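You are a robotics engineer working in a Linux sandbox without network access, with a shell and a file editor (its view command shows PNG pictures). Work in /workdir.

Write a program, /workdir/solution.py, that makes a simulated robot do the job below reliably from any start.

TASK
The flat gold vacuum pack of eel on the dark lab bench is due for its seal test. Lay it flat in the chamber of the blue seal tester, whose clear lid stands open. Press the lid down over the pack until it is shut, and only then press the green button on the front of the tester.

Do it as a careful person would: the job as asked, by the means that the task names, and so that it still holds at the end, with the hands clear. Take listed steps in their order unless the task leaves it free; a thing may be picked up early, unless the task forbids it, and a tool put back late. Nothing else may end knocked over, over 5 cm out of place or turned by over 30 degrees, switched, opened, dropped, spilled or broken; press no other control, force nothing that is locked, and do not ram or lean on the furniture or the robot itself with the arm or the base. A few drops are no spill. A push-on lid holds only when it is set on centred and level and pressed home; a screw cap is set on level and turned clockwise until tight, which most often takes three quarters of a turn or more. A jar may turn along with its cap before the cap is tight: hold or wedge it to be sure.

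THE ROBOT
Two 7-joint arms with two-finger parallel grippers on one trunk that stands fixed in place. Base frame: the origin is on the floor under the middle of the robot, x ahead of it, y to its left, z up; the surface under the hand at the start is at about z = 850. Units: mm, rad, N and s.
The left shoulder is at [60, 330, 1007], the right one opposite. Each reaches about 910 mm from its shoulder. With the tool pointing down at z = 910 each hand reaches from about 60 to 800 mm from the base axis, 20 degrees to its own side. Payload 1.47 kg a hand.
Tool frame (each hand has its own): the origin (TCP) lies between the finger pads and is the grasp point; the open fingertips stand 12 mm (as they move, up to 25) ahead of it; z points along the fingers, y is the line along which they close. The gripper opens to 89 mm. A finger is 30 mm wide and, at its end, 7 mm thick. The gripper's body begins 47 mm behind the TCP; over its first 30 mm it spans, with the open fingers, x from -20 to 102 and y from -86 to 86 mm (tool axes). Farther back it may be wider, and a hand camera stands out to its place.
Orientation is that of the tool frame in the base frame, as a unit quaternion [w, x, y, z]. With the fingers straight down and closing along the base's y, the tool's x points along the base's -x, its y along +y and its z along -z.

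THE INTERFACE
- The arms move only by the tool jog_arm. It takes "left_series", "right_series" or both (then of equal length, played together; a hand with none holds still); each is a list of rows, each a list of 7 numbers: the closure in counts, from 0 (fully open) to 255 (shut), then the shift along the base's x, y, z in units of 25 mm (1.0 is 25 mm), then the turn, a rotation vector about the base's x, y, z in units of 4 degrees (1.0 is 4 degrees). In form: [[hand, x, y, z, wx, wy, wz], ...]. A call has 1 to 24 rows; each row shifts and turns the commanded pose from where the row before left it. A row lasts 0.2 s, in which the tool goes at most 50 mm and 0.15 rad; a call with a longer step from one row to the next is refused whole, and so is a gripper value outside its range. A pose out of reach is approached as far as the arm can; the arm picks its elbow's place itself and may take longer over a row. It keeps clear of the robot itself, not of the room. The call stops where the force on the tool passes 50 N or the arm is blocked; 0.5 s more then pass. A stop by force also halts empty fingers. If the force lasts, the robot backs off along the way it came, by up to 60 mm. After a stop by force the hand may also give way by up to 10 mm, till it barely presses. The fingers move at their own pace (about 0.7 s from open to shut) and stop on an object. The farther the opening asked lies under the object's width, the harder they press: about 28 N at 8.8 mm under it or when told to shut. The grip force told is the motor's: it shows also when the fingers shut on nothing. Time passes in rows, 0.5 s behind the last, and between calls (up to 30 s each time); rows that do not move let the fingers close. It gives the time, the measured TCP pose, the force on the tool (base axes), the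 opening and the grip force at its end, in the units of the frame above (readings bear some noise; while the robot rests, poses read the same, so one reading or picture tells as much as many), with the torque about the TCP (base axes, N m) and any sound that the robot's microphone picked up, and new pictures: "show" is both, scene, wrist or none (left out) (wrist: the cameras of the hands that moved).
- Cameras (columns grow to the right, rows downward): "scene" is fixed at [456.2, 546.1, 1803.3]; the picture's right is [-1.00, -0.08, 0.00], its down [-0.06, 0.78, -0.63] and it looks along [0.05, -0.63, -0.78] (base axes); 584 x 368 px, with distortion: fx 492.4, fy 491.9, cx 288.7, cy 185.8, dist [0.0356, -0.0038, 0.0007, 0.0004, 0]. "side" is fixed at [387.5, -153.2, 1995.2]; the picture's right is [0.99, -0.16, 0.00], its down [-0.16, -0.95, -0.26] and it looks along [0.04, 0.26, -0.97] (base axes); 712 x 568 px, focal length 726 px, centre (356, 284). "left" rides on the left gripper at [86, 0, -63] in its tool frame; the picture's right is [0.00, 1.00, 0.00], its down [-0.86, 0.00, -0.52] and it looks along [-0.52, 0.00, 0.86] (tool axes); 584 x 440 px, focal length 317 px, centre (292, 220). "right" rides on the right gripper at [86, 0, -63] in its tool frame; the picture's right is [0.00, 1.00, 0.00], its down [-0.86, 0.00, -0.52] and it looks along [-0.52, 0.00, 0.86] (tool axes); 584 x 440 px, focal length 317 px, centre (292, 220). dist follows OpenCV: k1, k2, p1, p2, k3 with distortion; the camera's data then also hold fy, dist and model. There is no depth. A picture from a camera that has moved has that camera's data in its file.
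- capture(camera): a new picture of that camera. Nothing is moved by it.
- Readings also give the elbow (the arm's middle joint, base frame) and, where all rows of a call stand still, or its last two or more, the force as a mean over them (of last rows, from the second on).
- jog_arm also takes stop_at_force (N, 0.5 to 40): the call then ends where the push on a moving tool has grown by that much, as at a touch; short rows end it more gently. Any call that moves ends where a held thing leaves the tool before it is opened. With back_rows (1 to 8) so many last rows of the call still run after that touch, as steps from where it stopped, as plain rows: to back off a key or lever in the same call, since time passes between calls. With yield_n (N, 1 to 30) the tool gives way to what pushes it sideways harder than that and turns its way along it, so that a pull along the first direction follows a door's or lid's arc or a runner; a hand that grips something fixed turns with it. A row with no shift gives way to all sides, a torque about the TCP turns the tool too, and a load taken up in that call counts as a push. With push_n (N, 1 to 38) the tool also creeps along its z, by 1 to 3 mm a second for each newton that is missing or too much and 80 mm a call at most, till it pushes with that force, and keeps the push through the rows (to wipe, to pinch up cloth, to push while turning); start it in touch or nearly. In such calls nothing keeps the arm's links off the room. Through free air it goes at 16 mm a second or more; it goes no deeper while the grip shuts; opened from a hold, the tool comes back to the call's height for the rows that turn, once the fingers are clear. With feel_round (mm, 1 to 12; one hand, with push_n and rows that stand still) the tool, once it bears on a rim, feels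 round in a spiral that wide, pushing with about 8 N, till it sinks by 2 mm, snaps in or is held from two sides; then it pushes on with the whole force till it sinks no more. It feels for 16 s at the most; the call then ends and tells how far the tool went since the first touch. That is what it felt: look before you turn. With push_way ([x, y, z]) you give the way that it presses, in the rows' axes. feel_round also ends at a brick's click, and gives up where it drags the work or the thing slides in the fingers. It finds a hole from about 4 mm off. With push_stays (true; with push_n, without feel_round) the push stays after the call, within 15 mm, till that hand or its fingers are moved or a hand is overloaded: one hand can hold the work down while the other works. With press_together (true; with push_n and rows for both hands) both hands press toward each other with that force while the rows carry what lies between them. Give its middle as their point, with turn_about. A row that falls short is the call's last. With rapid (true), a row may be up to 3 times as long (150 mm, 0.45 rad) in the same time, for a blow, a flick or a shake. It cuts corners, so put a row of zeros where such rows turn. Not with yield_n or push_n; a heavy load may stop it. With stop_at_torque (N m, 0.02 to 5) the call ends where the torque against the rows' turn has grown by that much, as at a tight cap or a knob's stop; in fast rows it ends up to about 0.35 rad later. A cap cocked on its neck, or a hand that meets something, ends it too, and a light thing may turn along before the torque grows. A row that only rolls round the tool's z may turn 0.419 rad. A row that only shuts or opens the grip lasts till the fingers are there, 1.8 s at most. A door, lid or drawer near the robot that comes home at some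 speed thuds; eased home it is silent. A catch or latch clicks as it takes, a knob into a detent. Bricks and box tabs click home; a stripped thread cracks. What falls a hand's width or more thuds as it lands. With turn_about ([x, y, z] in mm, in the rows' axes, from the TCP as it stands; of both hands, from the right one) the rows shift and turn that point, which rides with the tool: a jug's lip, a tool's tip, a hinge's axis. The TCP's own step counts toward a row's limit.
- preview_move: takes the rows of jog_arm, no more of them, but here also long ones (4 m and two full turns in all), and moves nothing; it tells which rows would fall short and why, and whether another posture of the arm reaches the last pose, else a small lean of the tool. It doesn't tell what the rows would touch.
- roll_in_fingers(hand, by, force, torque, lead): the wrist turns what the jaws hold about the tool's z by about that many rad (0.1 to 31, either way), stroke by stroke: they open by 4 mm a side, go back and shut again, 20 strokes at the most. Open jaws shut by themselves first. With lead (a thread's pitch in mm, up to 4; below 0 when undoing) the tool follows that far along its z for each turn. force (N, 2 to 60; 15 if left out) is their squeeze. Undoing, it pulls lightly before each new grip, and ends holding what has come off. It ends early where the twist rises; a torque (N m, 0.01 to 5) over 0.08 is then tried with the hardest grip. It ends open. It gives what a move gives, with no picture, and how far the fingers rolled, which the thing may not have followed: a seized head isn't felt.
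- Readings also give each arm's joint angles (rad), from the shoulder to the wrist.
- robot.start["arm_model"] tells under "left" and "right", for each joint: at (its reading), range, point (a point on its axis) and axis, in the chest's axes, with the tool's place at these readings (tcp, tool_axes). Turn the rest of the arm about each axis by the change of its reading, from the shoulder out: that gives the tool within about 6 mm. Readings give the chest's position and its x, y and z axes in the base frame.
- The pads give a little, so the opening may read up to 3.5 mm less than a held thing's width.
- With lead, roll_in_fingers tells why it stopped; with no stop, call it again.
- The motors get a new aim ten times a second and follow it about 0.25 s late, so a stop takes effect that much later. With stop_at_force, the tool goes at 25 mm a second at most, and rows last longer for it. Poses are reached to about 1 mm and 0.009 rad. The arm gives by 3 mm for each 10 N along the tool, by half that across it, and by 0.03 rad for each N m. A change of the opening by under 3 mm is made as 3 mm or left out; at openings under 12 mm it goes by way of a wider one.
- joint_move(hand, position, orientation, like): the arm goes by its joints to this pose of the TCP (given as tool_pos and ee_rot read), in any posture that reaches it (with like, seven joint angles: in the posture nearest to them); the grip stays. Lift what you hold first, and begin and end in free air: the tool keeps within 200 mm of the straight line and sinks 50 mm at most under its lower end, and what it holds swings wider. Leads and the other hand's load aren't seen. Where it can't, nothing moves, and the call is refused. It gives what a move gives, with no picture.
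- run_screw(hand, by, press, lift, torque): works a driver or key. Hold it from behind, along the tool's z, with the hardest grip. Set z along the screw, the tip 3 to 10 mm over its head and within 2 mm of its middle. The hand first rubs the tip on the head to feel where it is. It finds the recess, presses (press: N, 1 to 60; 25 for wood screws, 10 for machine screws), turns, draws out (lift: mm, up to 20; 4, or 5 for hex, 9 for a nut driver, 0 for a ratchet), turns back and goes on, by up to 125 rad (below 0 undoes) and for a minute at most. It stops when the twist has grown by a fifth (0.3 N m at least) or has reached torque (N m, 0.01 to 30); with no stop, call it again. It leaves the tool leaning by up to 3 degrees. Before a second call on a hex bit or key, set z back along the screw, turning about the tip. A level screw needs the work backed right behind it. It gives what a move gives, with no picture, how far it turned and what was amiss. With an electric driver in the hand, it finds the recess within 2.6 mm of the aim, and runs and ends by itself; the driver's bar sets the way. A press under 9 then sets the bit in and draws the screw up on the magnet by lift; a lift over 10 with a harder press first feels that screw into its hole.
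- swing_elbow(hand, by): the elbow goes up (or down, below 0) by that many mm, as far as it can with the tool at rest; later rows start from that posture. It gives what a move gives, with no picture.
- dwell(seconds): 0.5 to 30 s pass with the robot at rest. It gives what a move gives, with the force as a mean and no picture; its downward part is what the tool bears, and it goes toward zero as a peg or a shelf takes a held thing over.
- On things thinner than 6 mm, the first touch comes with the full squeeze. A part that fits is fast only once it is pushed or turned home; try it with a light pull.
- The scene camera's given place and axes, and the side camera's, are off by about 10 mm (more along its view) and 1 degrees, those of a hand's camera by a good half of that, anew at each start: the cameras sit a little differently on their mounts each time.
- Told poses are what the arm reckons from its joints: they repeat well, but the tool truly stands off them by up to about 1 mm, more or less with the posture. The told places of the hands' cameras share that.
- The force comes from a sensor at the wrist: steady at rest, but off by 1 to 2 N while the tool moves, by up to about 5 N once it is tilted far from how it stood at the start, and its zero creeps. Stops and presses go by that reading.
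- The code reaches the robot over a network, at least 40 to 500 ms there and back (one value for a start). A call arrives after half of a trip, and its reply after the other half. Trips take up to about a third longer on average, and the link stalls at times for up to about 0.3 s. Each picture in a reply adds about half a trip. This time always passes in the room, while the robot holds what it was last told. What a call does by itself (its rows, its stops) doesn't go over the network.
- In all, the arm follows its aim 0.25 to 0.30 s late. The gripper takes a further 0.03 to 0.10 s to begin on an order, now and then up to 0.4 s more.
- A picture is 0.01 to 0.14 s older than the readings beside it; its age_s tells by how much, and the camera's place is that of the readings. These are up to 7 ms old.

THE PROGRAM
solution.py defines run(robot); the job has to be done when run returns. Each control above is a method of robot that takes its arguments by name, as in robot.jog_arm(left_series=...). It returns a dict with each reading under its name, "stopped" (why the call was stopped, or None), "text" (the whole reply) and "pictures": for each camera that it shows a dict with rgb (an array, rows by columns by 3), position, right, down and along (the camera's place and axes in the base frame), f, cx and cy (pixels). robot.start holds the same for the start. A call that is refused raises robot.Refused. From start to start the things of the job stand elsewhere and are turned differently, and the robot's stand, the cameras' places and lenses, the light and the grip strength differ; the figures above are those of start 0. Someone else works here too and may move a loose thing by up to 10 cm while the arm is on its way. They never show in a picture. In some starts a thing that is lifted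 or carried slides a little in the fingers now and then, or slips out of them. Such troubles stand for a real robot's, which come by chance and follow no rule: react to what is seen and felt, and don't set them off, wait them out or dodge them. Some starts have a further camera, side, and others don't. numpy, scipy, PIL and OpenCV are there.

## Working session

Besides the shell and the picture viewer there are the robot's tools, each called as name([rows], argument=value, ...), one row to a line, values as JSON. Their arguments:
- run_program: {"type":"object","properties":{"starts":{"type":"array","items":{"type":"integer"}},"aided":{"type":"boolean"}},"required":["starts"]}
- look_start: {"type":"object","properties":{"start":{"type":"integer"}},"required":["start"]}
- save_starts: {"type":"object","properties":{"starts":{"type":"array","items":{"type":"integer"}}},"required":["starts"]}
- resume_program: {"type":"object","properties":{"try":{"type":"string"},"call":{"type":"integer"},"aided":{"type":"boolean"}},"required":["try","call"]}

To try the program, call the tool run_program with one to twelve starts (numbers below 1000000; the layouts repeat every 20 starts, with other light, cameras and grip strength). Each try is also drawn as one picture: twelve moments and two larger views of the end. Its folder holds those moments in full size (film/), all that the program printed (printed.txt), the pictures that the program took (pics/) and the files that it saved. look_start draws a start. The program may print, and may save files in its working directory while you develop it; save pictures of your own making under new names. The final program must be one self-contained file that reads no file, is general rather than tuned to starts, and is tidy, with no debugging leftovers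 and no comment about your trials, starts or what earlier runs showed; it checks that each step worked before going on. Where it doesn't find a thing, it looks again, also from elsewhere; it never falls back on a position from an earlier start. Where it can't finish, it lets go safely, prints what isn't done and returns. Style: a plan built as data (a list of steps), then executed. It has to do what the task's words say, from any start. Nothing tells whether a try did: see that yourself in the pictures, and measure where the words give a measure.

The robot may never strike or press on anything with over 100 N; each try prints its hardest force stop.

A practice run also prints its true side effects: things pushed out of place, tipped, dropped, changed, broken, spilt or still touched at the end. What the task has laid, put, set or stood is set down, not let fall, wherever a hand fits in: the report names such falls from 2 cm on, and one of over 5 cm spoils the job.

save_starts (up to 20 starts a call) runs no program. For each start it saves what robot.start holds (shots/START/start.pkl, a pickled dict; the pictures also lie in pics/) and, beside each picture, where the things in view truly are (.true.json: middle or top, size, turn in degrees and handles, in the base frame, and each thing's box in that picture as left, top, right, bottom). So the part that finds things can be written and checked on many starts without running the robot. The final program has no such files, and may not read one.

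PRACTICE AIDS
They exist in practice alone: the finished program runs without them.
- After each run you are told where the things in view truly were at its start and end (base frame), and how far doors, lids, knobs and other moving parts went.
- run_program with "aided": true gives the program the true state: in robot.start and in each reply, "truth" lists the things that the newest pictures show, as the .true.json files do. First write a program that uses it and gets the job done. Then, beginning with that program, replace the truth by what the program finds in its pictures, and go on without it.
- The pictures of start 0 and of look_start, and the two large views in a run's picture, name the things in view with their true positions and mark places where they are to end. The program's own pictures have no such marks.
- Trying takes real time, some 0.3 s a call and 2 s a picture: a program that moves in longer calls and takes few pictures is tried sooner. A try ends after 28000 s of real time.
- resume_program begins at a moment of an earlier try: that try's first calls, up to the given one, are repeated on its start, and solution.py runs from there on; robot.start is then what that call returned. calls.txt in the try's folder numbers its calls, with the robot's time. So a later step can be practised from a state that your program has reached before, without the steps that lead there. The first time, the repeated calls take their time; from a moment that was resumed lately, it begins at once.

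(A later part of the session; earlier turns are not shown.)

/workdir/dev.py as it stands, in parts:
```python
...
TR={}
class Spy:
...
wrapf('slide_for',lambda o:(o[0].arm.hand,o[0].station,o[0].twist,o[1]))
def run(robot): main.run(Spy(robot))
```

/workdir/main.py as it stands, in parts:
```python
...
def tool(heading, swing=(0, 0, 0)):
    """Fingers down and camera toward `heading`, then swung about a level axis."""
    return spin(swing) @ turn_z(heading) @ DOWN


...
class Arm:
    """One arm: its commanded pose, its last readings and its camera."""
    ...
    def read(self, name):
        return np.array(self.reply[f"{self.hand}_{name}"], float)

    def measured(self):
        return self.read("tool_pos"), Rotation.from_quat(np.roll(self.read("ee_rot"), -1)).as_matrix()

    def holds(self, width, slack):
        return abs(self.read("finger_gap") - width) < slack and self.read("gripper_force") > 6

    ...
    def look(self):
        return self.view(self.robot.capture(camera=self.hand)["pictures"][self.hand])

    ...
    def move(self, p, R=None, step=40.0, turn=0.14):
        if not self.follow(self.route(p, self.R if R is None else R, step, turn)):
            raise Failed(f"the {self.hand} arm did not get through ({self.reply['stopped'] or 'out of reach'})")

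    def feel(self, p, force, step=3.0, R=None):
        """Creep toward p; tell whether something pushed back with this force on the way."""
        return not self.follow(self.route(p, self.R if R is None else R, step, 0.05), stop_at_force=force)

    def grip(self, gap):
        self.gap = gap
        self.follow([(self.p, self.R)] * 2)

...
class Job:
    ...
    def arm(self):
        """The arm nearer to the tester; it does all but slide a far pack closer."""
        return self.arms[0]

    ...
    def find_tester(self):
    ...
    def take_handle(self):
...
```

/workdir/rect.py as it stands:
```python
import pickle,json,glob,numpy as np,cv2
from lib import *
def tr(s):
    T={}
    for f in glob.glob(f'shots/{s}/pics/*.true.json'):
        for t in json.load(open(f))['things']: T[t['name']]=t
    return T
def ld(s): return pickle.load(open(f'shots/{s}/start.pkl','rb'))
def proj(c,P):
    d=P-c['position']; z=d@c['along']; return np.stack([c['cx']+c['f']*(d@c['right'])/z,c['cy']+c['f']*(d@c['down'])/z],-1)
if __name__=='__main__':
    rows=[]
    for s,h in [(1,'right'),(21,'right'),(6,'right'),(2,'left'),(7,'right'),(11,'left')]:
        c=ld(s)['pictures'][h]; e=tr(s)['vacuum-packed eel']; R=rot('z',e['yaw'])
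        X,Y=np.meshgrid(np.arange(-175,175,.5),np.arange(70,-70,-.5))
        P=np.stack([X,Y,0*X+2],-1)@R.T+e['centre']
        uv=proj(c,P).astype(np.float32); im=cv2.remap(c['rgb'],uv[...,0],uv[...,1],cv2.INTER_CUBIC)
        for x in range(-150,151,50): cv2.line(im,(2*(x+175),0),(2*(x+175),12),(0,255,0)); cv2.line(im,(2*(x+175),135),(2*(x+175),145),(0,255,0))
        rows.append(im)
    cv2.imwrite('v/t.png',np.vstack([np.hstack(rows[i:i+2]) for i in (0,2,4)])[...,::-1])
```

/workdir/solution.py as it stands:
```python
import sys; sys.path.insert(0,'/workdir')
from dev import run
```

```bash
cd /workdir; cut -c1-190 runs/012_start6/printed.txt | sed -n 1,85p
```

```text
  > fit_mount (array([-0.8, -1.8, -2.8]), array([ 0. , -0.1, -0.3]), 0.93) cpu0.3
  > fit_mount (array([-2.4,  2.2, -2.6]), array([-0.1,  0.1, -0.2]), 0.74) cpu0.3
  > see_tester (array([596.4, 149.5]), 0.29) cpu0.0
  #1 r n12 t4 [ 200.1 -350.2 1257. ] F [0.3 0.  0. ] g 88.8 0.1 q [-0.1 -0.8  0.   1.8 -0.   2.2  1.4] e [-114 -305 1247]  
  #2 l n6 t6 [ 407.   153.8 1091.4] F [0.1 0.2 0.5] g 88.8 0.0 q [ 1.7 -0.6 -0.9  2.  -0.4  1.6 -2. ] e [ 116  455 1271]  
  > fit_mount (array([-0.5, -1.6, -2.2]), array([ 0. , -0.1, -0.2]), 1.0) cpu0.3
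  > see_tester (array([594. , 149.3]), -0.5) cpu0.0
done: find the tester
  > see_pack [336.3 -68.1] 69 z850 score 0.45 flat 0.96 err [9.3 1.9 0.6] true [327.0, -70.0, 858.0] tilt 0 cpu0.3
  > see_pack [328.9 -72.4] 68 z850 score 0.79 flat 0.98 err [ 1.9 -2.4  0.2] true [327.0, -70.0, 858.0] tilt 0 cpu0.3
  > see_pack [331.6 -67.8] 68 z850 score 0.28 flat 0.78 err [ 4.6  2.2 -0.1] true [327.0, -70.0, 858.0] tilt 0 cpu0.3
done: find the pack
  #4 l n8 t9 [ 314.1 -113.7 1068.4] F [1.2 0.2 0.6] g 88.8 0.1 q [ 1.8  0.2 -0.8  1.6  0.1  1.4 -1. ] e [  78  241 1290]  
  > see_pack [325.3 -68.8] 68 z850 score 0.70 flat 0.96 err [-1.7  1.2 -0.1] true [327.0, -70.0, 858.0] tilt 0 cpu0.3
  #6 l n4 t11 [ 309.5 -110.6  915.7] F [0.  0.1 0.4] g 88.8 0.1 q [ 1.8  0.2 -0.8  2.   0.2  1.  -1.1] e [  71  217 1282]  
  > see_pack [325.8 -69.5] 68 z850 score 0.56 flat 1.00 err [-1.2  0.5  0.1] true [327.0, -70.0, 858.0] tilt 0 cpu0.3
done: get over the pack
  #8 l n2 t13 [ 309.9 -111.6  887.6] F [ 0.1  0.1 -0.1] g 88.8 0.0 q [ 1.8  0.3 -0.8  2.   0.3  0.9 -1.1] e [  71  204 1277]  
  #9 l n11 f3.5 t15 [ 309.1 -111.9  865.9] F [-0.1  0.2  0.8] g 88.8 0.0 q [ 1.8  0.3 -0.8  2.   0.3  0.9 -1.1] e [  70  195 1272]  TOUCH
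  #10 l n1 t16 [ 309.2 -112.1  870.1] F [0.2 0.4 0.1] g 88.8 0.1 q [ 1.8  0.3 -0.8  2.   0.3  0.9 -1.1] e [  71  196 1273]  
  #11 l n2 t18 [ 308.8 -111.8  871.8] F [-1.2  0.9  3.2] g 72.8 26.8 q [ 1.8  0.3 -0.8  2.   0.3  0.9 -1.1] e [  71  198 1274]  
  #12 l n4 t19 [ 309.3 -111.7  882.7] F [-0.1  0.1 -1.6] g 72.8 27.1 q [ 1.8  0.3 -0.8  2.   0.3  0.9 -1.1] e [  72  203 1276]  
  #13 l n1 t20 [ 304.1 -103.4  882.1] F [-0.1  0.3 -1.7] g 72.8 26.8 q [ 1.8  0.3 -0.8  2.1  0.2  0.9 -1.1] e [  72  213 1281]  
  #14 l n8 t22 [ 304.  -102.9 1066. ] F [ 0.  -0.2 -1.9] g 72.8 26.8 q [ 1.8  0.1 -0.7  1.7  0.1  1.4 -0.9] e [  83  261 1296]  
done: pick the pack up
  #15 l n9 t25 [ 383.3  106.1 1065.1] F [-0.3  0.3 -1.7] g 72.8 26.8 q [ 1.7 -0.5 -0.8  2.  -0.4  1.4 -1. ] e [ 107  430 1283]  
  #16 l n4 t26 [ 383.2  106.4 1065.1] F [-0.1  0.3 -1.6] g 72.8 26.7 q [ 1.6 -0.4 -0.8  2.  -0.3  1.4 -0.7] e [  95  420 1288]  
  #17 l n9 t28 [ 589.9  103.9 1065.5] F [-0.2  0.2 -1.2] g 72.8 26.4 q [ 1.1  0.5 -1.   1.3  0.5  1.6 -1.4] e [ 181  196 1244]  
  #18 l n11 f5 t31 [ 589.8  104.1 1016.1] F [ 0.1 -0.3 -1.6] g 72.8 26.6 q [ 1.2  0.5 -1.   1.4  0.5  1.4 -1.5] e [ 172  188 1243]  
  #19 l n10 f5 t34 [590.  104.3 993.6] F [-0.7  0.4  1.5] g 72.8 27.0 q [ 1.2  0.6 -1.   1.5  0.5  1.4 -1.5] e [ 171  186 1243]  TOUCH
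  #20 l n2 t36 [589.9 104.2 993.6] F [0.2 0.2 0.4] g 88.8 0.0 q [ 1.2  0.6 -1.   1.5  0.5  1.4 -1.5] e [ 171  186 1243]  
  #21 l n3 t37 [ 589.3  105.2 1018.7] F [0.  0.  0.2] g 88.8 0.1 q [ 1.1  0.5 -1.   1.4  0.5  1.4 -1.5] e [ 171  191 1246]  
done: lay the pack in the chamber
  #22 l n2 t38 [ 589.4  104.7 1066.8] F [-0.2  0.2  0.1] g 88.8 0.0 q [ 1.1  0.5 -1.   1.3  0.4  1.6 -1.4] e [ 179  199 1246]  
  #23 l n2 t39 [ 558.3  100.5 1096.3] F [ 0.  -0.2 -0.1] g 88.8 0.0 q [ 1.2  0.4 -1.1  1.3  0.4  1.6 -1.4] e [ 155  209 1262]  
  > see_pack [590. 151.] 89 z972 score 0.72 flat 0.99 err [-0.   1.  -0.5] true [590.0, 150.0, 980.0] tilt 0 cpu0.3
done: check that the pack lies flat
  #25 l n5 t41 [ 443.7  190.6 1191.8] F [-0.2 -0.2  0.3] g 26.8 0.0 q [ 1.5 -0.3 -0.9  1.6 -0.3  1.8 -1. ] e [ 100  391 1296]  
  #26 l n12 t44 [ 609.   160.8 1319.4] F [ 1.7 -2.7 -1. ] g 26.8 0.1 q [ 1.2 -0.4 -0.6  2.  -2.   0.6  0.2] e [  59  410 1294]  
  #27 l n3 t45 [ 693.4  161.  1318.8] F [ 1.4 -2.6 -0.6] g 26.8 0.0 q [ 1.1 -0.  -0.9  1.7 -1.9  0.3  0.3] e [ 110  320 1300]  
  #28 l n10 f8 t48 [ 738.4  159.9 1318.5] F [ 1.8 -2.5 -0.7] g 26.8 0.0 q [ 1.   0.2 -1.   1.5 -1.8  0.1  0.4] e [ 150  267 1284]  
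  #29 l n2 t49 [ 738.3  159.9 1318. ] F [ 1.4 -2.5 -0.7] g 11.5 25.7 q [ 1.   0.2 -1.   1.5 -1.8  0.1  0.4] e [ 149  267 1284]  
done: take the lid's handle
  #30 l n6 t51 [ 655.4  159.9 1309.6] F [ 2.4 -4.1 -0.6] g 12.4 26.3 q [ 1.2 -0.2 -0.8  1.8 -1.1  0.5 -0.5] e [  88  359 1302]  
  #31 l n6 t53 [ 580.8  160.3 1273.9] F [ 8.7 -6.5 -6.6] g 16.1 22.9 q [ 1.3 -0.4 -0.7  1.8 -0.9  0.9 -0.7] e [  70  408 1294]  
could not lower the lid: the lid did not follow the hand
  #32 l n2 t56 [ 581.7  160.3 1272.1] F [ 3.7 -2.7 -7.5] g 88.8 0.0 q [ 1.3 -0.4 -0.7  1.9 -0.9  0.9 -0.7] e [  68  409 1294]  
  #33 r n2 t56 [ 200.3 -350.1 1257.1] F [ 0.2 -0.2  0.1] g 88.8 0.0 q [-0.1 -0.8  0.   1.8  0.   2.2  1.4] e [-114 -305 1248]  
  #34 r n1 t57 [ 200.3 -350.1 1257.1] F [ 0.1 -0.2  0.1] g 88.8 0.3 q [-0.1 -0.8  0.   1.8  0.   2.2  1.4] e [-114 -305 1248]  
  #35 l n21 t61 [ 520.4  160.1 1208.7] F [-2.8 -0.9 -2.3] g 23.2 20.7 q [ 1.2 -0.6 -0.5  2.2 -1.1  0.9 -0.5] e [  34  454 1276]  STOP stopped in row 11 (left hand): the held thing left the t
could not press the lid shut: the left arm did not get through (stopped in row 11 (left hand): the held thing left the tool; the commanded pose is now the measured one)
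  #36 l n2 t63 [ 519.9  160.4 1208.9] F [-1.9 -0.9 -2.2] g 90.0 2.0 q [ 1.2 -0.6 -0.5  2.2 -1.1  0.9 -0.5] e [  32  454 1276]  
  #37 r n2 t64 [ 199.9 -350.  1257.2] F [-0.1  0.   0. ] g 88.8 0.1 q [-0.1 -0.8  0.   1.8  0.   2.2  1.4] e [-114 -305 1248]  
  #38 r n1 t65 [ 199.9 -350.  1257.2] F [0.1 0.  0. ] g 88.8 0.1 q [-0.1 -0.8  0.   1.8  0.   2.2  1.4] e [-114 -305 1248]  
  #39 l n12 t68 [ 482.9  158.8 1103.9] F [-9.1 -4.2  2.1] g 33.6 16.3 q [ 1.  -0.7 -0.5  2.5 -1.3  0.7 -0.2] e [   8  466 1267]  
  #40 l n24 f15 t74 [ 479.2  159.1 1057.8] F [-20.5   0.    4.7] g 47.2 16.7 q [ 1.  -0.6 -0.5  2.6 -1.5  0.7  0. ] e [  10  455 1272]  
  #41 l n5 f15 t75 [ 479.3  159.  1049.2] F [-21.9   0.    5.1] g 48.8 16.9 q [ 1.  -0.6 -0.5  2.6 -1.6  0.6  0.1] e [  11  452 1274]  
  #42 l n1 t76 [ 480.7  159.2 1079.5] F [-13.1  -4.1  -0.5] g 43.2 16.0 q [ 1.  -0.6 -0.5  2.6 -1.4  0.7 -0.1] e [   9  460 1270]  
  #43 l n1 t77 [ 483.1  159.4 1100.3] F [-7.5 -5.2  0. ] g 35.5 15.9 q [ 1.  -0.7 -0.4  2.5 -1.3  0.7 -0.2] e [   8  463 1268]  
  #44 l n24 f35 t82 [ 479.7  159.3 1056.9] F [-20.5  -0.6   4.3] g 47.5 16.6 q [ 1.  -0.6 -0.5  2.6 -1.5  0.6  0. ] e [   9  453 1273]  
  #45 l n5 f35 t84 [ 479.6  159.2 1047.7] F [-21.   -0.4   5. ] g 49.9 16.9 q [ 1.  -0.6 -0.5  2.6 -1.6  0.6  0.1] e [  10  449 1275]  
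  #46 l n1 t85 [ 480.6  159.4 1078.6] F [-14.3  -2.4  -0.4] g 43.6 15.8 q [ 1.  -0.6 -0.5  2.6 -1.4  0.7 -0.1] e [  10  461 1269]  
  #47 l n1 t86 [ 482.9  159.5 1099.4] F [-8.  -3.8 -0.5] g 36.0 15.7 q [ 1.  -0.7 -0.5  2.5 -1.3  0.7 -0.2] e [   9  464 1268]  
could not press the lid shut: the lid does not stay shut
  #48 l n2 t88 [ 480.4  159.5 1100. ] F [-3.7 -1.3 -3.1] g 89.5 1.5 q [ 1.  -0.7 -0.4  2.5 -1.4  0.7 -0.1] e [   4  465 1267]  
  #49 r n2 t89 [ 199.8 -350.1 1257.2] F [-0.1 -0.1  0. ] g 88.8 0.1 q [-0.1 -0.8  0.   1.8  0.   2.2  1.4] e [-114 -305 1248]  
  #50 r n1 t90 [ 199.8 -350.  1257.2] F [ 0.  -0.1  0. ] g 88.8 0.0 q [-0.1 -0.8  0.   1.8  0.   2.2  1.4] e [-114 -305 1248]  
  #51 l n1 t91 [ 479.   158.2 1103.5] F [-6.1 -2.  -1.2] g 26.8 25.7 q [ 1.  -0.7 -0.4  2.5 -1.4  0.7 -0.1] e [   2  465 1266]  
  #52 l n24 f15 t93 [ 478.2  158.2 1101.9] F [-2.8 -1.2 -2. ] g 24.4 26.2 q [ 1.  -0.7 -0.4  2.6 -1.5  0.7 -0. ] e [  -2  463 1266]  TOUCH
  #53 l n1 t94 [ 475.3  158.2 1087.5] F [-31.1  -0.4   8.4] g 25.6 26.0 q [ 1.  -0.7 -0.4  2.6 -1.6  0.7  0.1] e [  -5  459 1267]  
  #54 l n1 t94 [ 479.   158.3 1102.2] F [-20.   -2.7   2.1] g 24.4 26.0 q [ 1.  -0.7 -0.4  2.6 -1.5  0.7 -0. ] e [  -3  461 1267]  
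  #55 l n24 f35 t100 [ 474.8  158.1 1056.7] F [-33.    0.7   5. ] g 36.8 24.2 q [ 1.  -0.6 -0.4  2.6 -1.7  0.6  0.2] e [   1  451 1273]  
  #56 l n5 f35 t102 [ 475.3  158.  1046.4] F [-30.4   0.1   4.2] g 40.0 23.3 q [ 1.  -0.6 -0.4  2.7 -1.7  0.6  0.2] e [   4  447 1275]  
  #57 l n1 t102 [ 478.7  158.1 1078.7] F [-19.3  -2.9   0.2] g 33.6 23.3 q [ 1.  -0.6 -0.4  2.6 -1.5  0.7  0. ] e [  -1  455 1270]  
  #58 l n1 t103 [ 483.1  158.6 1097.6] F [-6.4 -6.  -2.2] g 28.1 25.9 q [ 1.  -0.7 -0.4  2.6 -1.5  0.7 -0. ] e [   1  460 1268]  
could not press the lid shut: the lid does not stay shut
  #59 l n2 t106 [ 483.5  158.7 1097.3] F [ 3.3 -2.6 -4.9] g 88.8 0.0 q [ 1.  -0.7 -0.4  2.6 -1.5  0.7  0. ] e [  -1  459 1268]  
  #60 r n2 t107 [ 200.3 -350.2 1257. ] F [ 0.1 -0.1  0.1] g 88.8 0.0 q [-0.1 -0.8  0.   1.8  0.   2.2  1.4] e [-114 -305 1248]  
  #61 r n1 t108 [ 200.3 -350.2 1257. ] F [ 0.2 -0.1  0.2] g 88.8 0.0 q [-0.1 -0.8  0.   1.8  0.   2.2  1.4] e [-114 -305 1248]  
  #62 l n1 t109 [ 479.   157.2 1100.4] F [-7.  -2.2 -1.8] g 22.8 27.1 q [ 1.  -0.7 -0.4  2.6 -1.5  0.7  0. ] e [  -4  461 1266]  
  #63 l n24 f15 t111 [ 478.6  157.3 1100. ] F [-3.  -0.4 -2.8] g 22.3 26.8 q [ 1.  -0.7 -0.4  2.6 -1.5  0.7  0. ] e [  -6  460 1267]  TOUCH
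  #64 l n1 t112 [ 476.5  157.3 1087.2] F [-25.4  -2.5   5.3] g 22.8 26.9 q [ 0.9 -0.7 -0.4  2.6 -1.7  0.7  0.2] e [  -7  456 1268]  
  #65 l n1 t112 [ 479.8  157.3 1101.7] F [-17.1  -5.   -0.2] g 22.3 26.2 q [ 1.  -0.7 -0.4  2.6 -1.5  0.7  0. ] e [  -7  458 1267]  
  #66 l n24 f35 t118 [ 474.8  157.3 1058.2] F [-32.3  -0.2   5. ] g 31.9 24.7 q [ 1.  -0.6 -0.4  2.7 -1.8  0.6  0.3] e [   0  450 1273]  
  #67 l n5 f35 t120 [ 475.2  157.3 1047.8] F [-31.2   0.1   3.9] g 35.5 24.0 q [ 1.  -0.6 -0.4  2.7 -1.8  0.6  0.3] e [   3  446 1275]  
```

```bash
cd /workdir && for s in 5 1; do echo == $s; cut -c1-190 runs/012_start$s/printed.txt | sed -n 1,45p | head -$([ $s = 5 ] && echo 22 || echo 45); done
```

```text
== 5
  > fit_mount (array([ 5.7, -6. ,  9.2]), array([-0.1,  0.1,  0.2]), 0.83) cpu0.2
  > fit_mount (array([-1.5,  7.8, -2.8]), array([-0.2, -0.5,  0.2]), 1.0) cpu0.3
  > see_tester (array([690.7,  50.6]), -0.24) cpu0.0
  #1 r n24 t6 [ 238.3 -344.3 1248.7] F [ 0.2 -0.1 -0.1] g 88.7 0.1 q [-0.1 -0.7  0.   1.8  0.   2.1  0.1] e [ -96 -306 1259]  
  #2 r n10 t9 [ 201.  -350.2 1256.7] F [ 0.2 -0.2 -0.1] g 88.7 0.1 q [-0.7 -0.8  0.1  1.8  0.1  2.2  1.1] e [ -76 -210 1242]  
  #3 l n9 t11 [ 500.8   56.5 1092.3] F [-0.2  0.  -0.6] g 88.7 0.0 q [ 2.7 -0.4 -1.8  1.5 -0.4  1.6 -2. ] e [ 196  344 1272]  
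  > fit_mount (array([ 5.7, -6. ,  9. ]), array([-0.2,  0.1,  0.2]), 0.84) cpu0.3
  > see_tester (array([692.1,  50.7]), -0.3) cpu0.0
done: find the tester
  > see_pack [364.1  43.3] 181 z850 score 0.14 flat 0.06 err [-67.9 250.3 -60.4] true [432.0, -207.0, 858.0] tilt 0 cpu0.3
  > see_pack [ 433.7 -204.4] 241 z850 score 0.83 flat 0.95 err [1.7 2.6 0.3] true [432.0, -207.0, 858.0] tilt 0 cpu0.3
  > see_pack [ 471.7 -137.8] 242 z850 score 0.22 flat 0.52 err [39.7 69.2  0.6] true [432.0, -207.0, 858.0] tilt 0 cpu0.3
done: find the pack
  #5 l n6 t14 [ 476.7  -62.6 1078.5] F [ 0.   0.1 -0.1] g 88.7 0.1 q [ 3.1 -0.8 -1.6  1.2 -0.8  1.7 -1.2] e [ 276  294 1208]  
could not get over the pack: the left arm did not get through (out of reach)
  #6 l n2 t15 [ 476.3  -62.6 1078.8] F [-0.1  0.1 -0.1] g 88.7 0.0 q [ 3.1 -0.8 -1.6  1.2 -0.8  1.7 -1.2] e [ 276  294 1209]  
  #7 r n2 t16 [ 200.9 -350.3 1256.6] F [ 0.6 -0.3 -0.2] g 88.7 0.1 q [-0.7 -0.8  0.1  1.8  0.1  2.2  1.1] e [ -77 -210 1243]  
  #8 r n1 t17 [ 200.9 -350.3 1256.6] F [ 0.4  0.  -0.2] g 88.7 0.0 q [-0.7 -0.8  0.1  1.8  0.1  2.2  1.1] e [ -77 -210 1243]  
  > see_pack [ 474.9 -161.4] 242 z850 score 0.21 flat 0.29 err [42.9 45.6  1.4] true [432.0, -207.0, 858.0] tilt 0 cpu0.3
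  > see_pack [ 438.1 -207.4] 241 z850 score 0.75 flat 0.60 err [ 6.1 -0.4 -0.3] true [432.0, -207.0, 858.0] tilt 0 cpu0.3
done: find the pack
  #11 l n3 t18 [ 476.4  -62.6 1078.8] F [0.  0.2 0.1] g 88.7 0.1 q [ 3.1 -0.8 -1.6  1.2 -0.8  1.7 -1.2] e [ 276  294 1209]  
== 1
  > fit_mount (array([-2.1, -4.1,  0.7]), array([-0.3,  0.3,  0.5]), 0.8) cpu0.3
  > fit_mount (array([ 4. , -0.3,  6.2]), array([-0.5,  0.1,  0.1]), 0.95) cpu0.2
  > see_tester (array([590. ,  53.1]), 0.91) cpu0.0
  #1 r n24 t6 [ 237.6 -344.2 1247.8] F [-0.1 -0.1  0. ] g 88.9 0.1 q [-0.1 -0.7  0.   1.8  0.   2.1  0.1] e [ -96 -306 1259]  
  #2 r n10 t9 [ 201.1 -350.6 1256.5] F [ 0.1 -0.2 -0.2] g 88.9 0.1 q [-0.7 -0.8  0.1  1.8  0.1  2.2  1.1] e [ -77 -210 1243]  
  #3 l n8 t11 [ 399.4   55.2 1091.9] F [-0.1 -0.4  0. ] g 88.9 0.1 q [ 1.8 -0.3 -1.   1.8 -0.2  1.5 -2. ] e [ 116  371 1296]  
  > fit_mount (array([-2.4, -4.9,  1.4]), array([-0.4,  0.1,  0.2]), 0.95) cpu0.4
  > see_tester (array([591.5,  50.5]), -0.42) cpu0.0
done: find the tester
  > see_pack [201.4 196. ] 270 z850 score 0.16 flat 0.90 err [-102.6  362.    -5.3] true [304.0, -166.0, 858.0] tilt 0 cpu0.3
  > see_pack [ 308.1 -167.5] 275 z850 score 0.78 flat 0.86 err [ 4.1 -1.5  0.4] true [304.0, -166.0, 858.0] tilt 0 cpu0.3
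  > see_pack [ 301.6 -132.5] 95 z850 score 0.07 flat 0.57 err [  -2.4   33.5 -179.7] true [304.0, -166.0, 858.0] tilt 0 cpu0.3
done: find the pack
  #5 l n10 t15 [ 303.6 -123.5 1066.6] F [-0.1 -0.1 -0.1] g 88.9 0.0 q [ 1.9  0.2 -0.9  1.6  0.1  1.4 -0.5] e [  74  235 1289]  
  > fit_mount (array([-1.2, -5. ,  1.3]), array([-0.4, -0. ,  0.1]), 0.72) cpu0.3
  > see_pack [ 304.6 -163.5] 275 z850 score 0.63 flat 0.96 err [0.6 2.5 0.4] true [304.0, -166.0, 858.0] tilt 0 cpu0.3
  #7 l n4 t18 [ 300.1 -118.8  914.4] F [-0.2  0.   0. ] g 88.9 0.1 q [ 1.8  0.3 -0.8  2.   0.2  1.  -0.6] e [  67  214 1281]  
  > fit_mount (array([-1.6, -5.2,  1.9]), array([-0.6,  0.1,  0. ]), 0.95) cpu0.4
  > see_pack [ 304.1 -163. ] 275 z850 score 0.52 flat 0.94 err [0.1 3.  0.1] true [304.0, -166.0, 858.0] tilt 0 cpu0.3
done: get over the pack
  #9 l n2 t20 [ 300.1 -118.5  886.7] F [0.3 0.  0. ] g 88.9 0.1 q [ 1.8  0.3 -0.8  2.   0.3  0.9 -0.6] e [  66  202 1276]  
  #10 l n11 f3.5 t22 [ 300.2 -118.5  865.2] F [0.3 0.  0.5] g 88.9 0.1 q [ 1.8  0.3 -0.8  2.   0.3  0.9 -0.6] e [  66  192 1271]  TOUCH
  #11 l n1 t23 [ 300.1 -118.4  869.9] F [ 0.   0.  -0.1] g 88.9 0.1 q [ 1.8  0.3 -0.8  2.   0.3  0.9 -0.6] e [  66  195 1272]  
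  #12 l n2 t24 [ 300.1 -118.2  871.2] F [-0.6  0.9  4. ] g 73.1 27.6 q [ 1.8  0.3 -0.8  2.   0.3  0.9 -0.6] e [  66  195 1272]  
  #13 l n4 t26 [ 299.9 -118.6  881.8] F [ 0.3 -0.1 -1.9] g 73.1 27.6 q [ 1.8  0.3 -0.8  2.   0.3  0.9 -0.6] e [  67  200 1275]  
  #14 l n8 t28 [ 299.5 -118.1  992.4] F [ 0.1 -0.3 -0.4] g 58.7 0.1 q [ 1.8  0.2 -0.8  1.8  0.1  1.2 -0.5] e [  76  242 1291]  STOP stopped in row 5 (left hand): the held thing left the tool
could not pick the pack up: the left arm did not get through (stopped in row 5 (left hand): the held thing left the tool; the commanded pose is now the measured one)
  #15 l n2 t29 [ 299.7 -118.   992.5] F [ 0.2  0.  -0.1] g 88.9 0.0 q [ 1.8  0.2 -0.8  1.8  0.1  1.2 -0.5] e [  76  242 1291]  
  #16 l n2 t30 [ 299.8 -117.6 1067.2] F [ 0.1  0.1 -0.4] g 88.9 0.0 q [ 1.8  0.1 -0.8  1.6  0.1  1.4 -0.5] e [  79  248 1293]  
  #17 r n2 t31 [ 201.3 -350.5 1256.4] F [-0.1 -0.2 -0.2] g 88.9 0.0 q [-0.7 -0.8  0.1  1.8  0.1  2.2  1.1] e [ -77 -210 1243]  
  #18 r n1 t32 [ 201.3 -350.5 1256.4] F [ 0.  -0.4  0. ] g 88.9 0.1 q [-0.7 -0.8  0.1  1.8  0.1  2.2  1.1] e [ -77 -210 1243]  
  > see_pack [ 304.1 -153.5] 274 z850 score 0.61 flat 0.69 err [-1.9 11.5 -0.3] true [306.0, -165.0, 858.0] tilt 0 cpu0.3
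done: find the pack
  #20 l n1 t33 [ 300.4 -108.5 1066.3] F [ 0.1 -0.2 -0.3] g 88.9 0.1 q [ 1.8  0.1 -0.8  1.7  0.1  1.4 -0.5] e [  81  258 1295]  
  > fit_mount (array([-1.7, -4.8,  2. ]), array([-0.4,  0.2,  0.1]), 0.74) cpu0.3
  > see_pack [ 306.3 -162.6] 274 z850 score 0.59 flat 0.97 err [0.3 2.4 0.3] true [306.0, -165.0, 858.0] tilt 0 cpu0.3
  #22 l n4 t36 [ 302.9 -117.8  914.3] F [-0.1  0.  -0.2] g 88.9 0.1 q [ 1.8  0.3 -0.8  2.   0.2  1.  -0.6] e [  73  215 1281]  
  > fit_mount (array([-1.6, -5.1,  1.8]), array([-0.5,  0.1,  0.2]), 0.95) cpu0.3
  > see_pack [ 305.8 -161.6] 274 z850 score 0.53 flat 0.99 err [-0.2  3.4  0.3] true [306.0, -165.0, 858.0] tilt 0 cpu0.3
done: get over the pack
  #24 l n2 t38 [ 302.5 -116.9  887.1] F [ 0.3 -0.1 -0.1] g 88.9 0.0 q [ 1.8  0.3 -0.7  2.   0.2  0.9 -0.6] e [  72  206 1277]  
  #25 l n11 f3.5 t40 [ 302.6 -117.4  865.2] F [0.  0.  0.1] g 88.9 0.5 q [ 1.7  0.3 -0.7  2.   0.3  0.9 -0.6] e [  73  196 1272]  TOUCH
  #26 l n1 t41 [ 302.6 -116.9  869.8] F [ 0.4  0.1 -0.2] g 88.9 0.1 q [ 1.7  0.3 -0.7  2.   0.3  0.9 -0.6] e [  73  198 1274]  
  #27 l n2 t43 [ 302.6 -117.1  871. ] F [-0.5  1.1  4.4] g 73.1 28.1 q [ 1.7  0.3 -0.7  2.   0.3  0.9 -0.6] e [  73  199 1274]  
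  #28 l n4 t44 [ 302.3 -116.8  882. ] F [ 0.3  0.1 -1.9] g 73.1 28.0 q [ 1.7  0.3 -0.7  2.   0.2  0.9 -0.6] e [  73  204 1277]  
```

View /workdir/runs/012_start6/film.png

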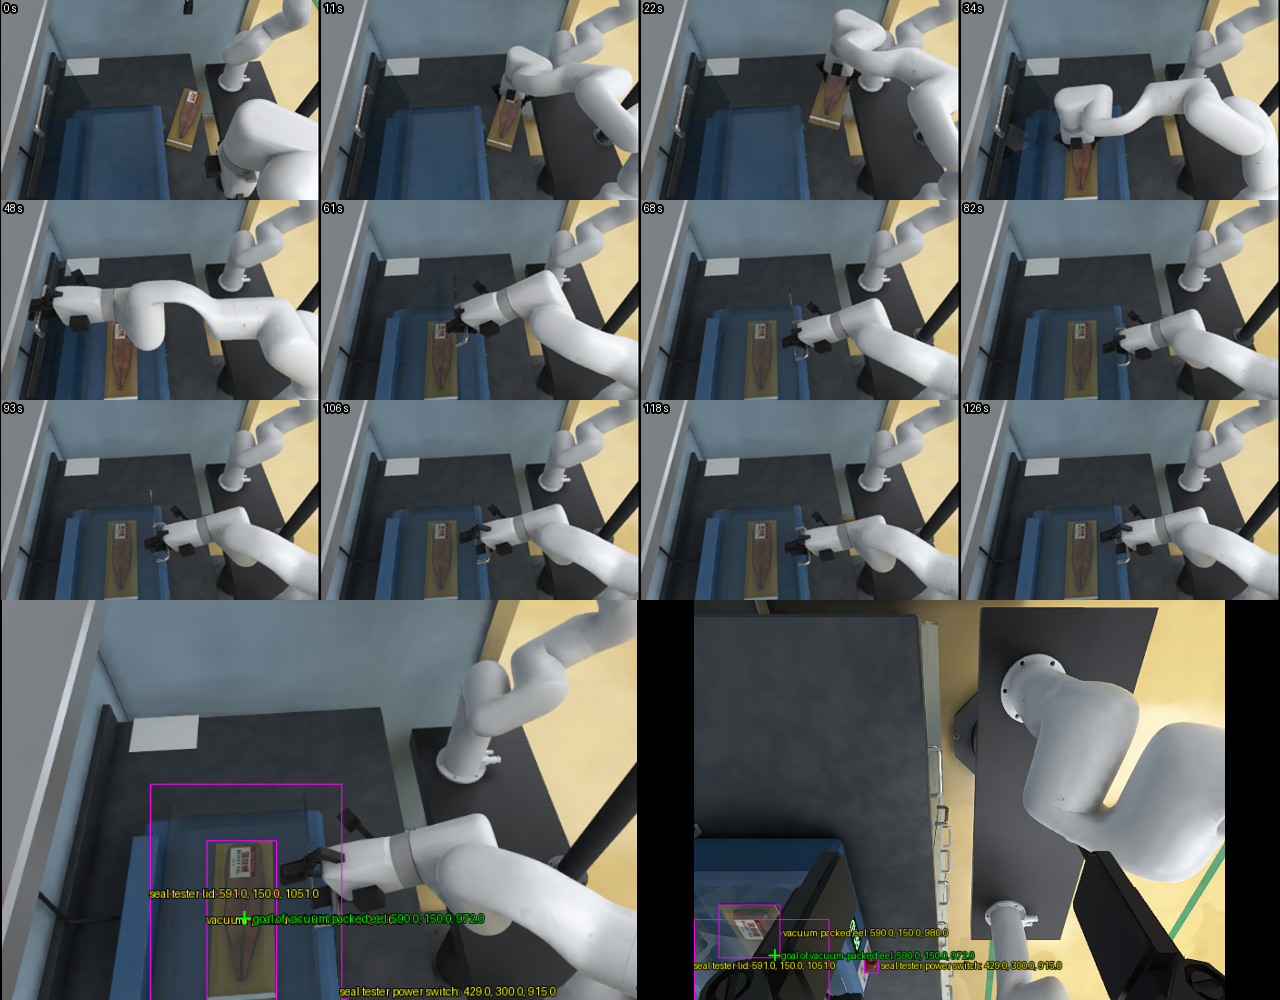

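```bash
cd /workdir && python3 - <<'E'
from rect import *
np.set_printoptions(precision=2,suppress=True,linewidth=200)
for s in range(40):
    st=ld(s); print(s,np.array(st['left_joint angles']),np.round(st['left_elbow']),'|',np.array(st['right_joint angles']), np.round(st['left_tool_pos']))
m=ld(0)['arm_model']['left']
for k,v in m.items(): print(k,np.array(v))
E
grep -rh -i "refus\|joint_move" runs/00*/printed.txt runs/00*/calls.txt | cut -c1-400 | head -20; sed -n 1,70p lib.py
```

```text
0 [-1.06 -0.7   0.5   1.73  0.35  2.03  2.63] [   6.  183. 1260.] | [-0.71 -0.61  0.37  1.75  0.23  1.96  2.82] [ 327.  330. 1229.]
1 [ 1.52 -0.9  -0.57  1.69 -0.54  2.18 -2.33] [  78.  532. 1225.] | [ 1.05 -0.7  -0.5   1.73 -0.35  2.03 -2.64] [ 327.  330. 1230.]
2 [-1.06 -0.7   0.5   1.73  0.35  2.03  2.63] [   6.  183. 1260.] | [ 0.96 -0.67 -0.47  1.74 -0.32  2.   -2.69] [ 327.  330. 1229.]
3 [ 1.52 -0.9  -0.57  1.69 -0.54  2.18 -2.33] [  78.  532. 1225.] | [ 1.05 -0.7  -0.5   1.73 -0.35  2.03 -2.64] [ 327.  330. 1230.]
4 [ 1.52 -0.9  -0.57  1.69 -0.54  2.18 -2.33] [  78.  532. 1224.] | [-0.71 -0.61  0.37  1.75  0.23  1.96  2.82] [ 327.  330. 1230.]
5 [ 1.52 -0.9  -0.57  1.69 -0.54  2.18 -2.33] [  78.  532. 1225.] | [ 1.05 -0.7  -0.5   1.73 -0.35  2.02 -2.64] [ 327.  330. 1230.]
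6 [ 1.52 -0.9  -0.57  1.69 -0.54  2.18 -2.33] [  78.  533. 1224.] | [-0.71 -0.61  0.37  1.75  0.23  1.96  2.82] [ 327.  330. 1230.]
7 [ 1.52 -0.9  -0.57  1.69 -0.54  2.18 -2.33] [  78.  532. 1225.] | [-0.71 -0.61  0.37  1.75  0.23  1.96  2.82] [ 327.  330. 1230.]
8 [ 1.52 -0.89 -0.57  1.69 -0.54  2.18 -2.33] [  78.  532. 1225.] | [ 0.96 -0.67 -0.47  1.74 -0.31  2.   -2.69] [ 327.  330. 1229.]
9 [ 1.52 -0.9  -0.57  1.69 -0.54  2.18 -2.33] [  78.  532. 1225.] | [-0.71 -0.61  0.37  1.75  0.23  1.96  2.82] [ 327.  330. 1229.]
10 [ 2.09 -0.99 -0.74  1.38 -0.94  2.36 -2.27] [ 203.  506. 1200.] | [-0.71 -0.6   0.37  1.74  0.23  1.97  2.82] [ 434.  330. 1229.]
11 [-1.06 -0.7   0.5   1.73  0.35  2.03  2.63] [   6.  183. 1260.] | [-0.71 -0.61  0.37  1.75  0.23  1.96  2.82] [ 327.  330. 1230.]
12 [ 1.52 -0.9  -0.57  1.69 -0.54  2.18 -2.33] [  78.  532. 1225.] | [-0.71 -0.61  0.37  1.74  0.23  1.96  2.82] [ 327.  331. 1230.]
13 [ 1.52 -0.9  -0.57  1.69 -0.54  2.18 -2.33] [  78.  532. 1225.] | [ 0.96 -0.67 -0.47  1.74 -0.32  2.   -2.69] [ 327.  330. 1229.]
14 [ 1.52 -0.9  -0.57  1.69 -0.54  2.18 -2.33] [  78.  532. 1224.] | [ 1.05 -0.7  -0.5   1.73 -0.35  2.02 -2.64] [ 327.  331. 1229.]
15 [ 1.52 -0.9  -0.57  1.69 -0.54  2.18 -2.33] [  78.  532. 1225.] | [ 0.96 -0.67 -0.47  1.74 -0.31  2.   -2.69] [ 327.  330. 1230.]
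16 [ 1.52 -0.89 -0.57  1.69 -0.54  2.18 -2.33] [  78.  532. 1225.] | [-0.71 -0.61  0.37  1.75  0.23  1.96  2.82] [ 327.  330. 1230.]
17 [ 1.52 -0.9  -0.57  1.69 -0.54  2.18 -2.33] [  78.  532. 1225.] | [ 1.05 -0.7  -0.5   1.73 -0.35  2.02 -2.64] [ 327.  330. 1230.]
18 [ 1.52 -0.9  -0.57  1.69 -0.54  2.18 -2.33] [  78.  532. 1225.] | [ 1.05 -0.7  -0.5   1.73 -0.35  2.02 -2.64] [ 327.  331. 1229.]
19 [ 1.52 -0.9  -0.57  1.69 -0.54  2.18 -2.33] [  78.  532. 1225.] | [ 0.96 -0.67 -0.47  1.73 -0.32  2.   -2.69] [ 328.  330. 1230.]
20 [-1.06 -0.7   0.5   1.73  0.35  2.03  2.63] [   6.  183. 1260.] | [-0.72 -0.61  0.37  1.74  0.23  1.96  2.82] [ 326.  330. 1230.]
21 [ 1.52 -0.89 -0.57  1.7  -0.54  2.18 -2.33] [  78.  532. 1225.] | [ 1.05 -0.7  -0.5   1.73 -0.35  2.02 -2.64] [ 327.  330. 1230.]
22 [ 1.52 -0.89 -0.57  1.69 -0.54  2.19 -2.33] [  78.  532. 1225.] | [ 0.96 -0.67 -0.47  1.73 -0.32  2.   -2.69] [ 326.  330. 1230.]
23 [ 1.52 -0.89 -0.57  1.69 -0.54  2.18 -2.33] [  78.  532. 1225.] | [ 1.05 -0.7  -0.5   1.73 -0.35  2.02 -2.64] [ 327.  330. 1230.]
24 [ 1.52 -0.89 -0.57  1.69 -0.54  2.19 -2.33] [  79.  532. 1225.] | [-0.71 -0.61  0.37  1.75  0.23  1.96  2.82] [ 327.  331. 1229.]
25 [ 1.52 -0.9  -0.57  1.7  -0.54  2.18 -2.33] [  78.  532. 1225.] | [ 1.05 -0.7  -0.5   1.73 -0.35  2.02 -2.64] [ 327.  330. 1229.]
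26 [ 1.52 -0.9  -0.57  1.69 -0.54  2.18 -2.34] [  78.  532. 1225.] | [-0.7  -0.61  0.36  1.75  0.22  1.96  2.82] [ 327.  331. 1229.]
27 [ 1.52 -0.9  -0.57  1.69 -0.54  2.18 -2.33] [  78.  532. 1225.] | [-0.71 -0.61  0.37  1.75  0.22  1.96  2.82] [ 327.  331. 1230.]
28 [ 1.52 -0.9  -0.57  1.69 -0.54  2.18 -2.33] [  78.  532. 1225.] | [ 0.96 -0.67 -0.47  1.74 -0.31  2.   -2.69] [ 327.  331. 1230.]
29 [ 2.1  -0.99 -0.74  1.38 -0.93  2.36 -2.27] [ 203.  506. 1200.] | [-0.71 -0.61  0.37  1.74  0.23  1.96  2.82] [ 434.  330. 1229.]
30 [ 1.52 -0.89 -0.57  1.69 -0.54  2.18 -2.33] [  78.  532. 1225.] | [-0.72 -0.61  0.37  1.74  0.22  1.96  2.82] [ 328.  330. 1230.]
31 [ 1.52 -0.9  -0.57  1.69 -0.54  2.18 -2.33] [  78.  532. 1225.] | [-0.72 -0.61  0.37  1.74  0.23  1.96  2.82] [ 327.  330. 1230.]
32 [ 1.52 -0.9  -0.57  1.69 -0.54  2.18 -2.33] [  78.  532. 1225.] | [-0.71 -0.61  0.37  1.74  0.23  1.96  2.82] [ 327.  330. 1230.]
33 [ 1.52 -0.89 -0.57  1.69 -0.54  2.18 -2.33] [  78.  532. 1225.] | [ 0.96 -0.67 -0.47  1.74 -0.31  2.   -2.69] [ 327.  330. 1230.]
34 [ 1.52 -0.9  -0.57  1.69 -0.54  2.18 -2.33] [  78.  532. 1225.] | [ 1.05 -0.7  -0.5   1.73 -0.35  2.02 -2.64] [ 327.  330. 1230.]
35 [ 1.52 -0.9  -0.57  1.69 -0.54  2.18 -2.33] [  78.  532. 1225.] | [ 0.96 -0.67 -0.47  1.74 -0.31  2.   -2.69] [ 328.  331. 1230.]
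36 [ 1.52 -0.9  -0.57  1.69 -0.54  2.18 -2.33] [  78.  533. 1224.] | [-0.71 -0.61  0.37  1.75  0.23  1.96  2.82] [ 328.  330. 1230.]
37 [ 1.52 -0.9  -0.57  1.69 -0.54  2.18 -2.33] [  78.  532. 1225.] | [ 1.05 -0.7  -0.5   1.73 -0.35  2.02 -2.64] [ 327.  330. 1230.]
38 [ 1.52 -0.9  -0.57  1.69 -0.54  2.18 -2.33] [  78.  532. 1225.] | [ 1.05 -0.7  -0.5   1.73 -0.35  2.02 -2.64] [ 327.  330. 1230.]
39 [ 1.52 -0.9  -0.57  1.69 -0.54  2.18 -2.33] [  78.  532. 1225.] | [ 0.96 -0.67 -0.47  1.74 -0.31  2.   -2.69] [ 327.  331. 1230.]
at [-1.06 -0.7   0.5   1.73  0.35  2.03  2.64]
range [[-3.05  3.05]
 [-2.02  2.06]
 [-3.05  3.05]
 [-0.05  3.16]
 [-3.05  3.05]
 [-1.66  3.11]
 [-3.05  3.05]]
point [[ 60.  330.    0. ]
 [ 60.  330.    0. ]
 [-32.6 164.7 223.5]
 [  6.5 183.1 253.3]
 [260.6 293.1 469.3]
 [260.6 293.1 469.3]
 [327.1 329.9 372.2]]
axis [[ 0.    0.   -1.  ]
 [-0.87  0.49  0.  ]
 [ 0.32  0.56 -0.76]
 [-0.59  0.75  0.31]
 [-0.79 -0.43 -0.44]
 [-0.48  0.88 -0.  ]
 [ 0.    0.    1.  ]]
slides [False False False False False False False]
tcp [326.9 329.8 222.4]
tool_axes [[-1.  0.  0.]
 [ 0.  1. -0.]
 [-0. -0. -1.]]
REFUSED it found no way there; nothing moved
REFUSED it found no way there; nothing moved
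1 2.3 s joint_move
11 16.6 s joint_move
16 26.5 s joint_move
1 5.8 s joint_move
import numpy as np, cv2
from scipy.spatial.transform import Rotation as Rot
def qR(q): return Rot.from_quat([q[1],q[2],q[3],q[0]]).as_matrix()
def Rq(R):
    q=Rot.from_matrix(R).as_quat(); return [float(q[3]),float(q[0]),float(q[1]),float(q[2])]
def rot(ax,deg):
    v=np.array({'x':[1,0,0],'y':[0,1,0],'z':[0,0,1]}[ax] if isinstance(ax,str) else ax,float)
    return Rot.from_rotvec(v/np.linalg.norm(v)*np.radians(deg)).as_matrix()
DOWN=np.diag([-1.,1,-1])
def counts(gap): return float(np.clip((88.7-gap)/88.7*255,0,255))
class Arm:
    def __init__(s,robot,hand):
        s.r=robot; s.h=hand; s.last=robot.start; s.grip=0
        s.sync()
    def sync(s):
        s.p=np.array(s.last[s.h+'_tool_pos'],float); s.R=qR(s.last[s.h+'_ee_rot'])
    def rows(s,p,R,step=40,ang=0.12,p0=None,R0=None):
        p0=s.p if p0 is None else p0; R0=s.R if R0 is None else R0
        d=np.array(p,float)-p0; w=Rot.from_matrix(R@R0.T).as_rotvec()
        n=max(1,int(np.ceil(max(np.linalg.norm(d)/step,np.linalg.norm(w)/ang))))
        return [[s.grip,*(d/n/25).tolist(),*(np.degrees(w)/n/4).tolist()]]*n
    def jog(s,rows,**k):
        s.last=s.r.jog_arm(**{s.h+'_series':rows},**k); return s.last
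    def go(s,p,R=None,step=40,ang=0.12,show=None,**k):
        R=s.R if R is None else R
        rows=s.rows(p,R,step,ang)
        while rows:
            c,rows=rows[:24],rows[24:]
            kk=dict(k)
            if show and not rows: kk['show']=show
            o=s.jog(c,**kk)
            if o['stopped']: break
        if o['stopped']: s.sync()
        else: s.p=np.array(p,float); s.R=R
        s.rep('go',p)
        return o
    def setgrip(s,c,n=1,**k):
        s.grip=c; o=s.jog([[c,0,0,0,0,0,0]]*n,**k); s.rep('grip',c); return o
    def rep(s,*a):
        o=s.last;h=s.h
        print(h,*[np.round(x,1) if not isinstance(x,str) else x for x in a],'->',o[h+'_tool_pos'],'rerr %.3f'%np.linalg.norm(Rot.from_matrix(qR(o[h+'_ee_rot'])@s.R.T).as_rotvec()),'F',o[h+'_contact_force'],'M',o[h+'_moment'],'gap',o[h+'_finger_gap'],'gf',o[h+'_gripper_force'],'stop',o['stopped'],'t',o['time'])
def truth(o): return {t['name']:t for t in o['truth']}

class Kin:
    def __init__(s,start,hand):
        m=start['arm_model'][hand]
        A=np.array(start['chest axes'],float).T; o=np.array(start['chest position'],float)
        s.q0=np.array(m['at']); s.lim=np.array(m['range'])
        s.pt=np.array(m['point'])@A.T+o; s.ax=np.array(m['axis'])@A.T
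        s.ax/=np.linalg.norm(s.ax,axis=1)[:,None]
        s.tcp=A@np.array(m['tcp'])+o; s.R=Rot.from_matrix(A@np.array(m['tool_axes']).T).as_matrix()
    def fk(s,q):
        Rs=Rot.from_rotvec(s.ax*(q-s.q0)[:,None]).as_matrix()
        R=np.eye(3); t=np.zeros(3); P=[];A=[]
        for Ri,p,a in zip(Rs,s.pt,s.ax):
            P.append(R@p+t); A.append(R@a)
            t=t+R@(p-Ri@p); R=R@Ri
        return R@s.tcp+t,R@s.R,np.array(P),np.array(A)
    def ik(s,p,R,q,ref=None,it=60,margin=0.08):
        q=np.array(q,float)
        for i in range(it):
            t,Rt,P,A=s.fk(q)
            e=np.r_[(p-t)/300,Rot.from_matrix(R@Rt.T).as_rotvec()]
            J=np.vstack([np.cross(A,t-P).T/300,A.T])
            Ji=J.T@np.linalg.inv(J@J.T+1e-3*np.eye(6))
            d=Ji@e
            if ref is not None and i<it-10: d+=(np.eye(7)-Ji@J)@(ref-q)*0.2
            elif np.linalg.norm(e)<1e-3: break
            d*=min(1,0.4/np.abs(d).max())
            q=np.clip(q+d,s.lim[:,0]+margin,s.lim[:,1]-margin)
```

```bash
cd /workdir && python3 - <<'E'
s=open('dev.py').read()
s=s.replace("def run(robot): main.run(Spy(robot))","""_follow=main.Arm.follow
def follow(self,poses,**k):
    ok=_follow(self,poses,**k)
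    p,R=self.measured(); e=np.degrees(main.Rotation.from_matrix(R@poses[-1][1].T).magnitude())
    if ok and e>1.2: print('     ! rot err %.1f deg'%e)
    return ok
main.Arm.follow=follow
def run(robot): main.run(Spy(robot))""")
s=s.replace("            return o\n        return g","            elif n!='capture':\n                h=k.get('hand','left'); print('  #%d %s %s t%.0f'%(s.n,n,h[0],o['time']),np.array(o[h+'_tool_pos']),'q',np.array(o[h+'_joint angles']),'e',np.round(o[h+'_elbow']).astype(int),o['stopped'] or '')\n            return o\n        return g")
open('dev.py','w').write(s)
E
cat > exp.py <<'E'
import sys; sys.path.insert(0,'/workdir')
from dev import *
from main import *
def lid(r):
    r.capture(camera='scene'); t=TR['seal tester lid']; return {k:v for k,v in t.items() if k not in('name','size','box')}
def run(robot):
    r=Spy(robot); job=Job(r); arm=job.arm
    p=arm.shoulder+[270,0,220]; R=tool(-np.pi/2)
    q=np.roll(Rotation.from_matrix(R).as_quat(),1)
    try:
        arm.reply=r.joint_move(hand='left',position=p.tolist(),orientation=q.tolist(),like=[0,-0.5,0,1.75,0,1.9,1.57])
        arm.p,arm.R=arm.measured()
    except robot.Refused as e: print('REFUSED',e)
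    job.find_tester()
    hp=job.handle_pose
    def pose(a):
        p,R=hp(a); return p-9*R[:,2],R
    job.handle_pose=pose
    job.take_handle()
    a0=96
    for a1 in (80,62,45,28,12):
        arm.follow([pose(a) for a in np.radians(np.linspace(a0,a1,7)[1:])]); a0=a1
        print('held',a1,lid(r)); 
        arm.grip(27.0); r.dwell(seconds=1.5); print('loose',lid(r))
        p,R=pose(np.radians(a1))
        arm.move(p-60*R[:,2],step=10); r.dwell(seconds=2); print('out',lid(r))
        arm.look()
        if arm.feel(p,8,step=5): print('touch'); return
        arm.grip(2.0)
        if not arm.holds(11.5,4): print('lost'); return
E
echo "import sys; sys.path.insert(0,'/workdir')
from exp import run" > solution.py
```

```text
(no output)
```

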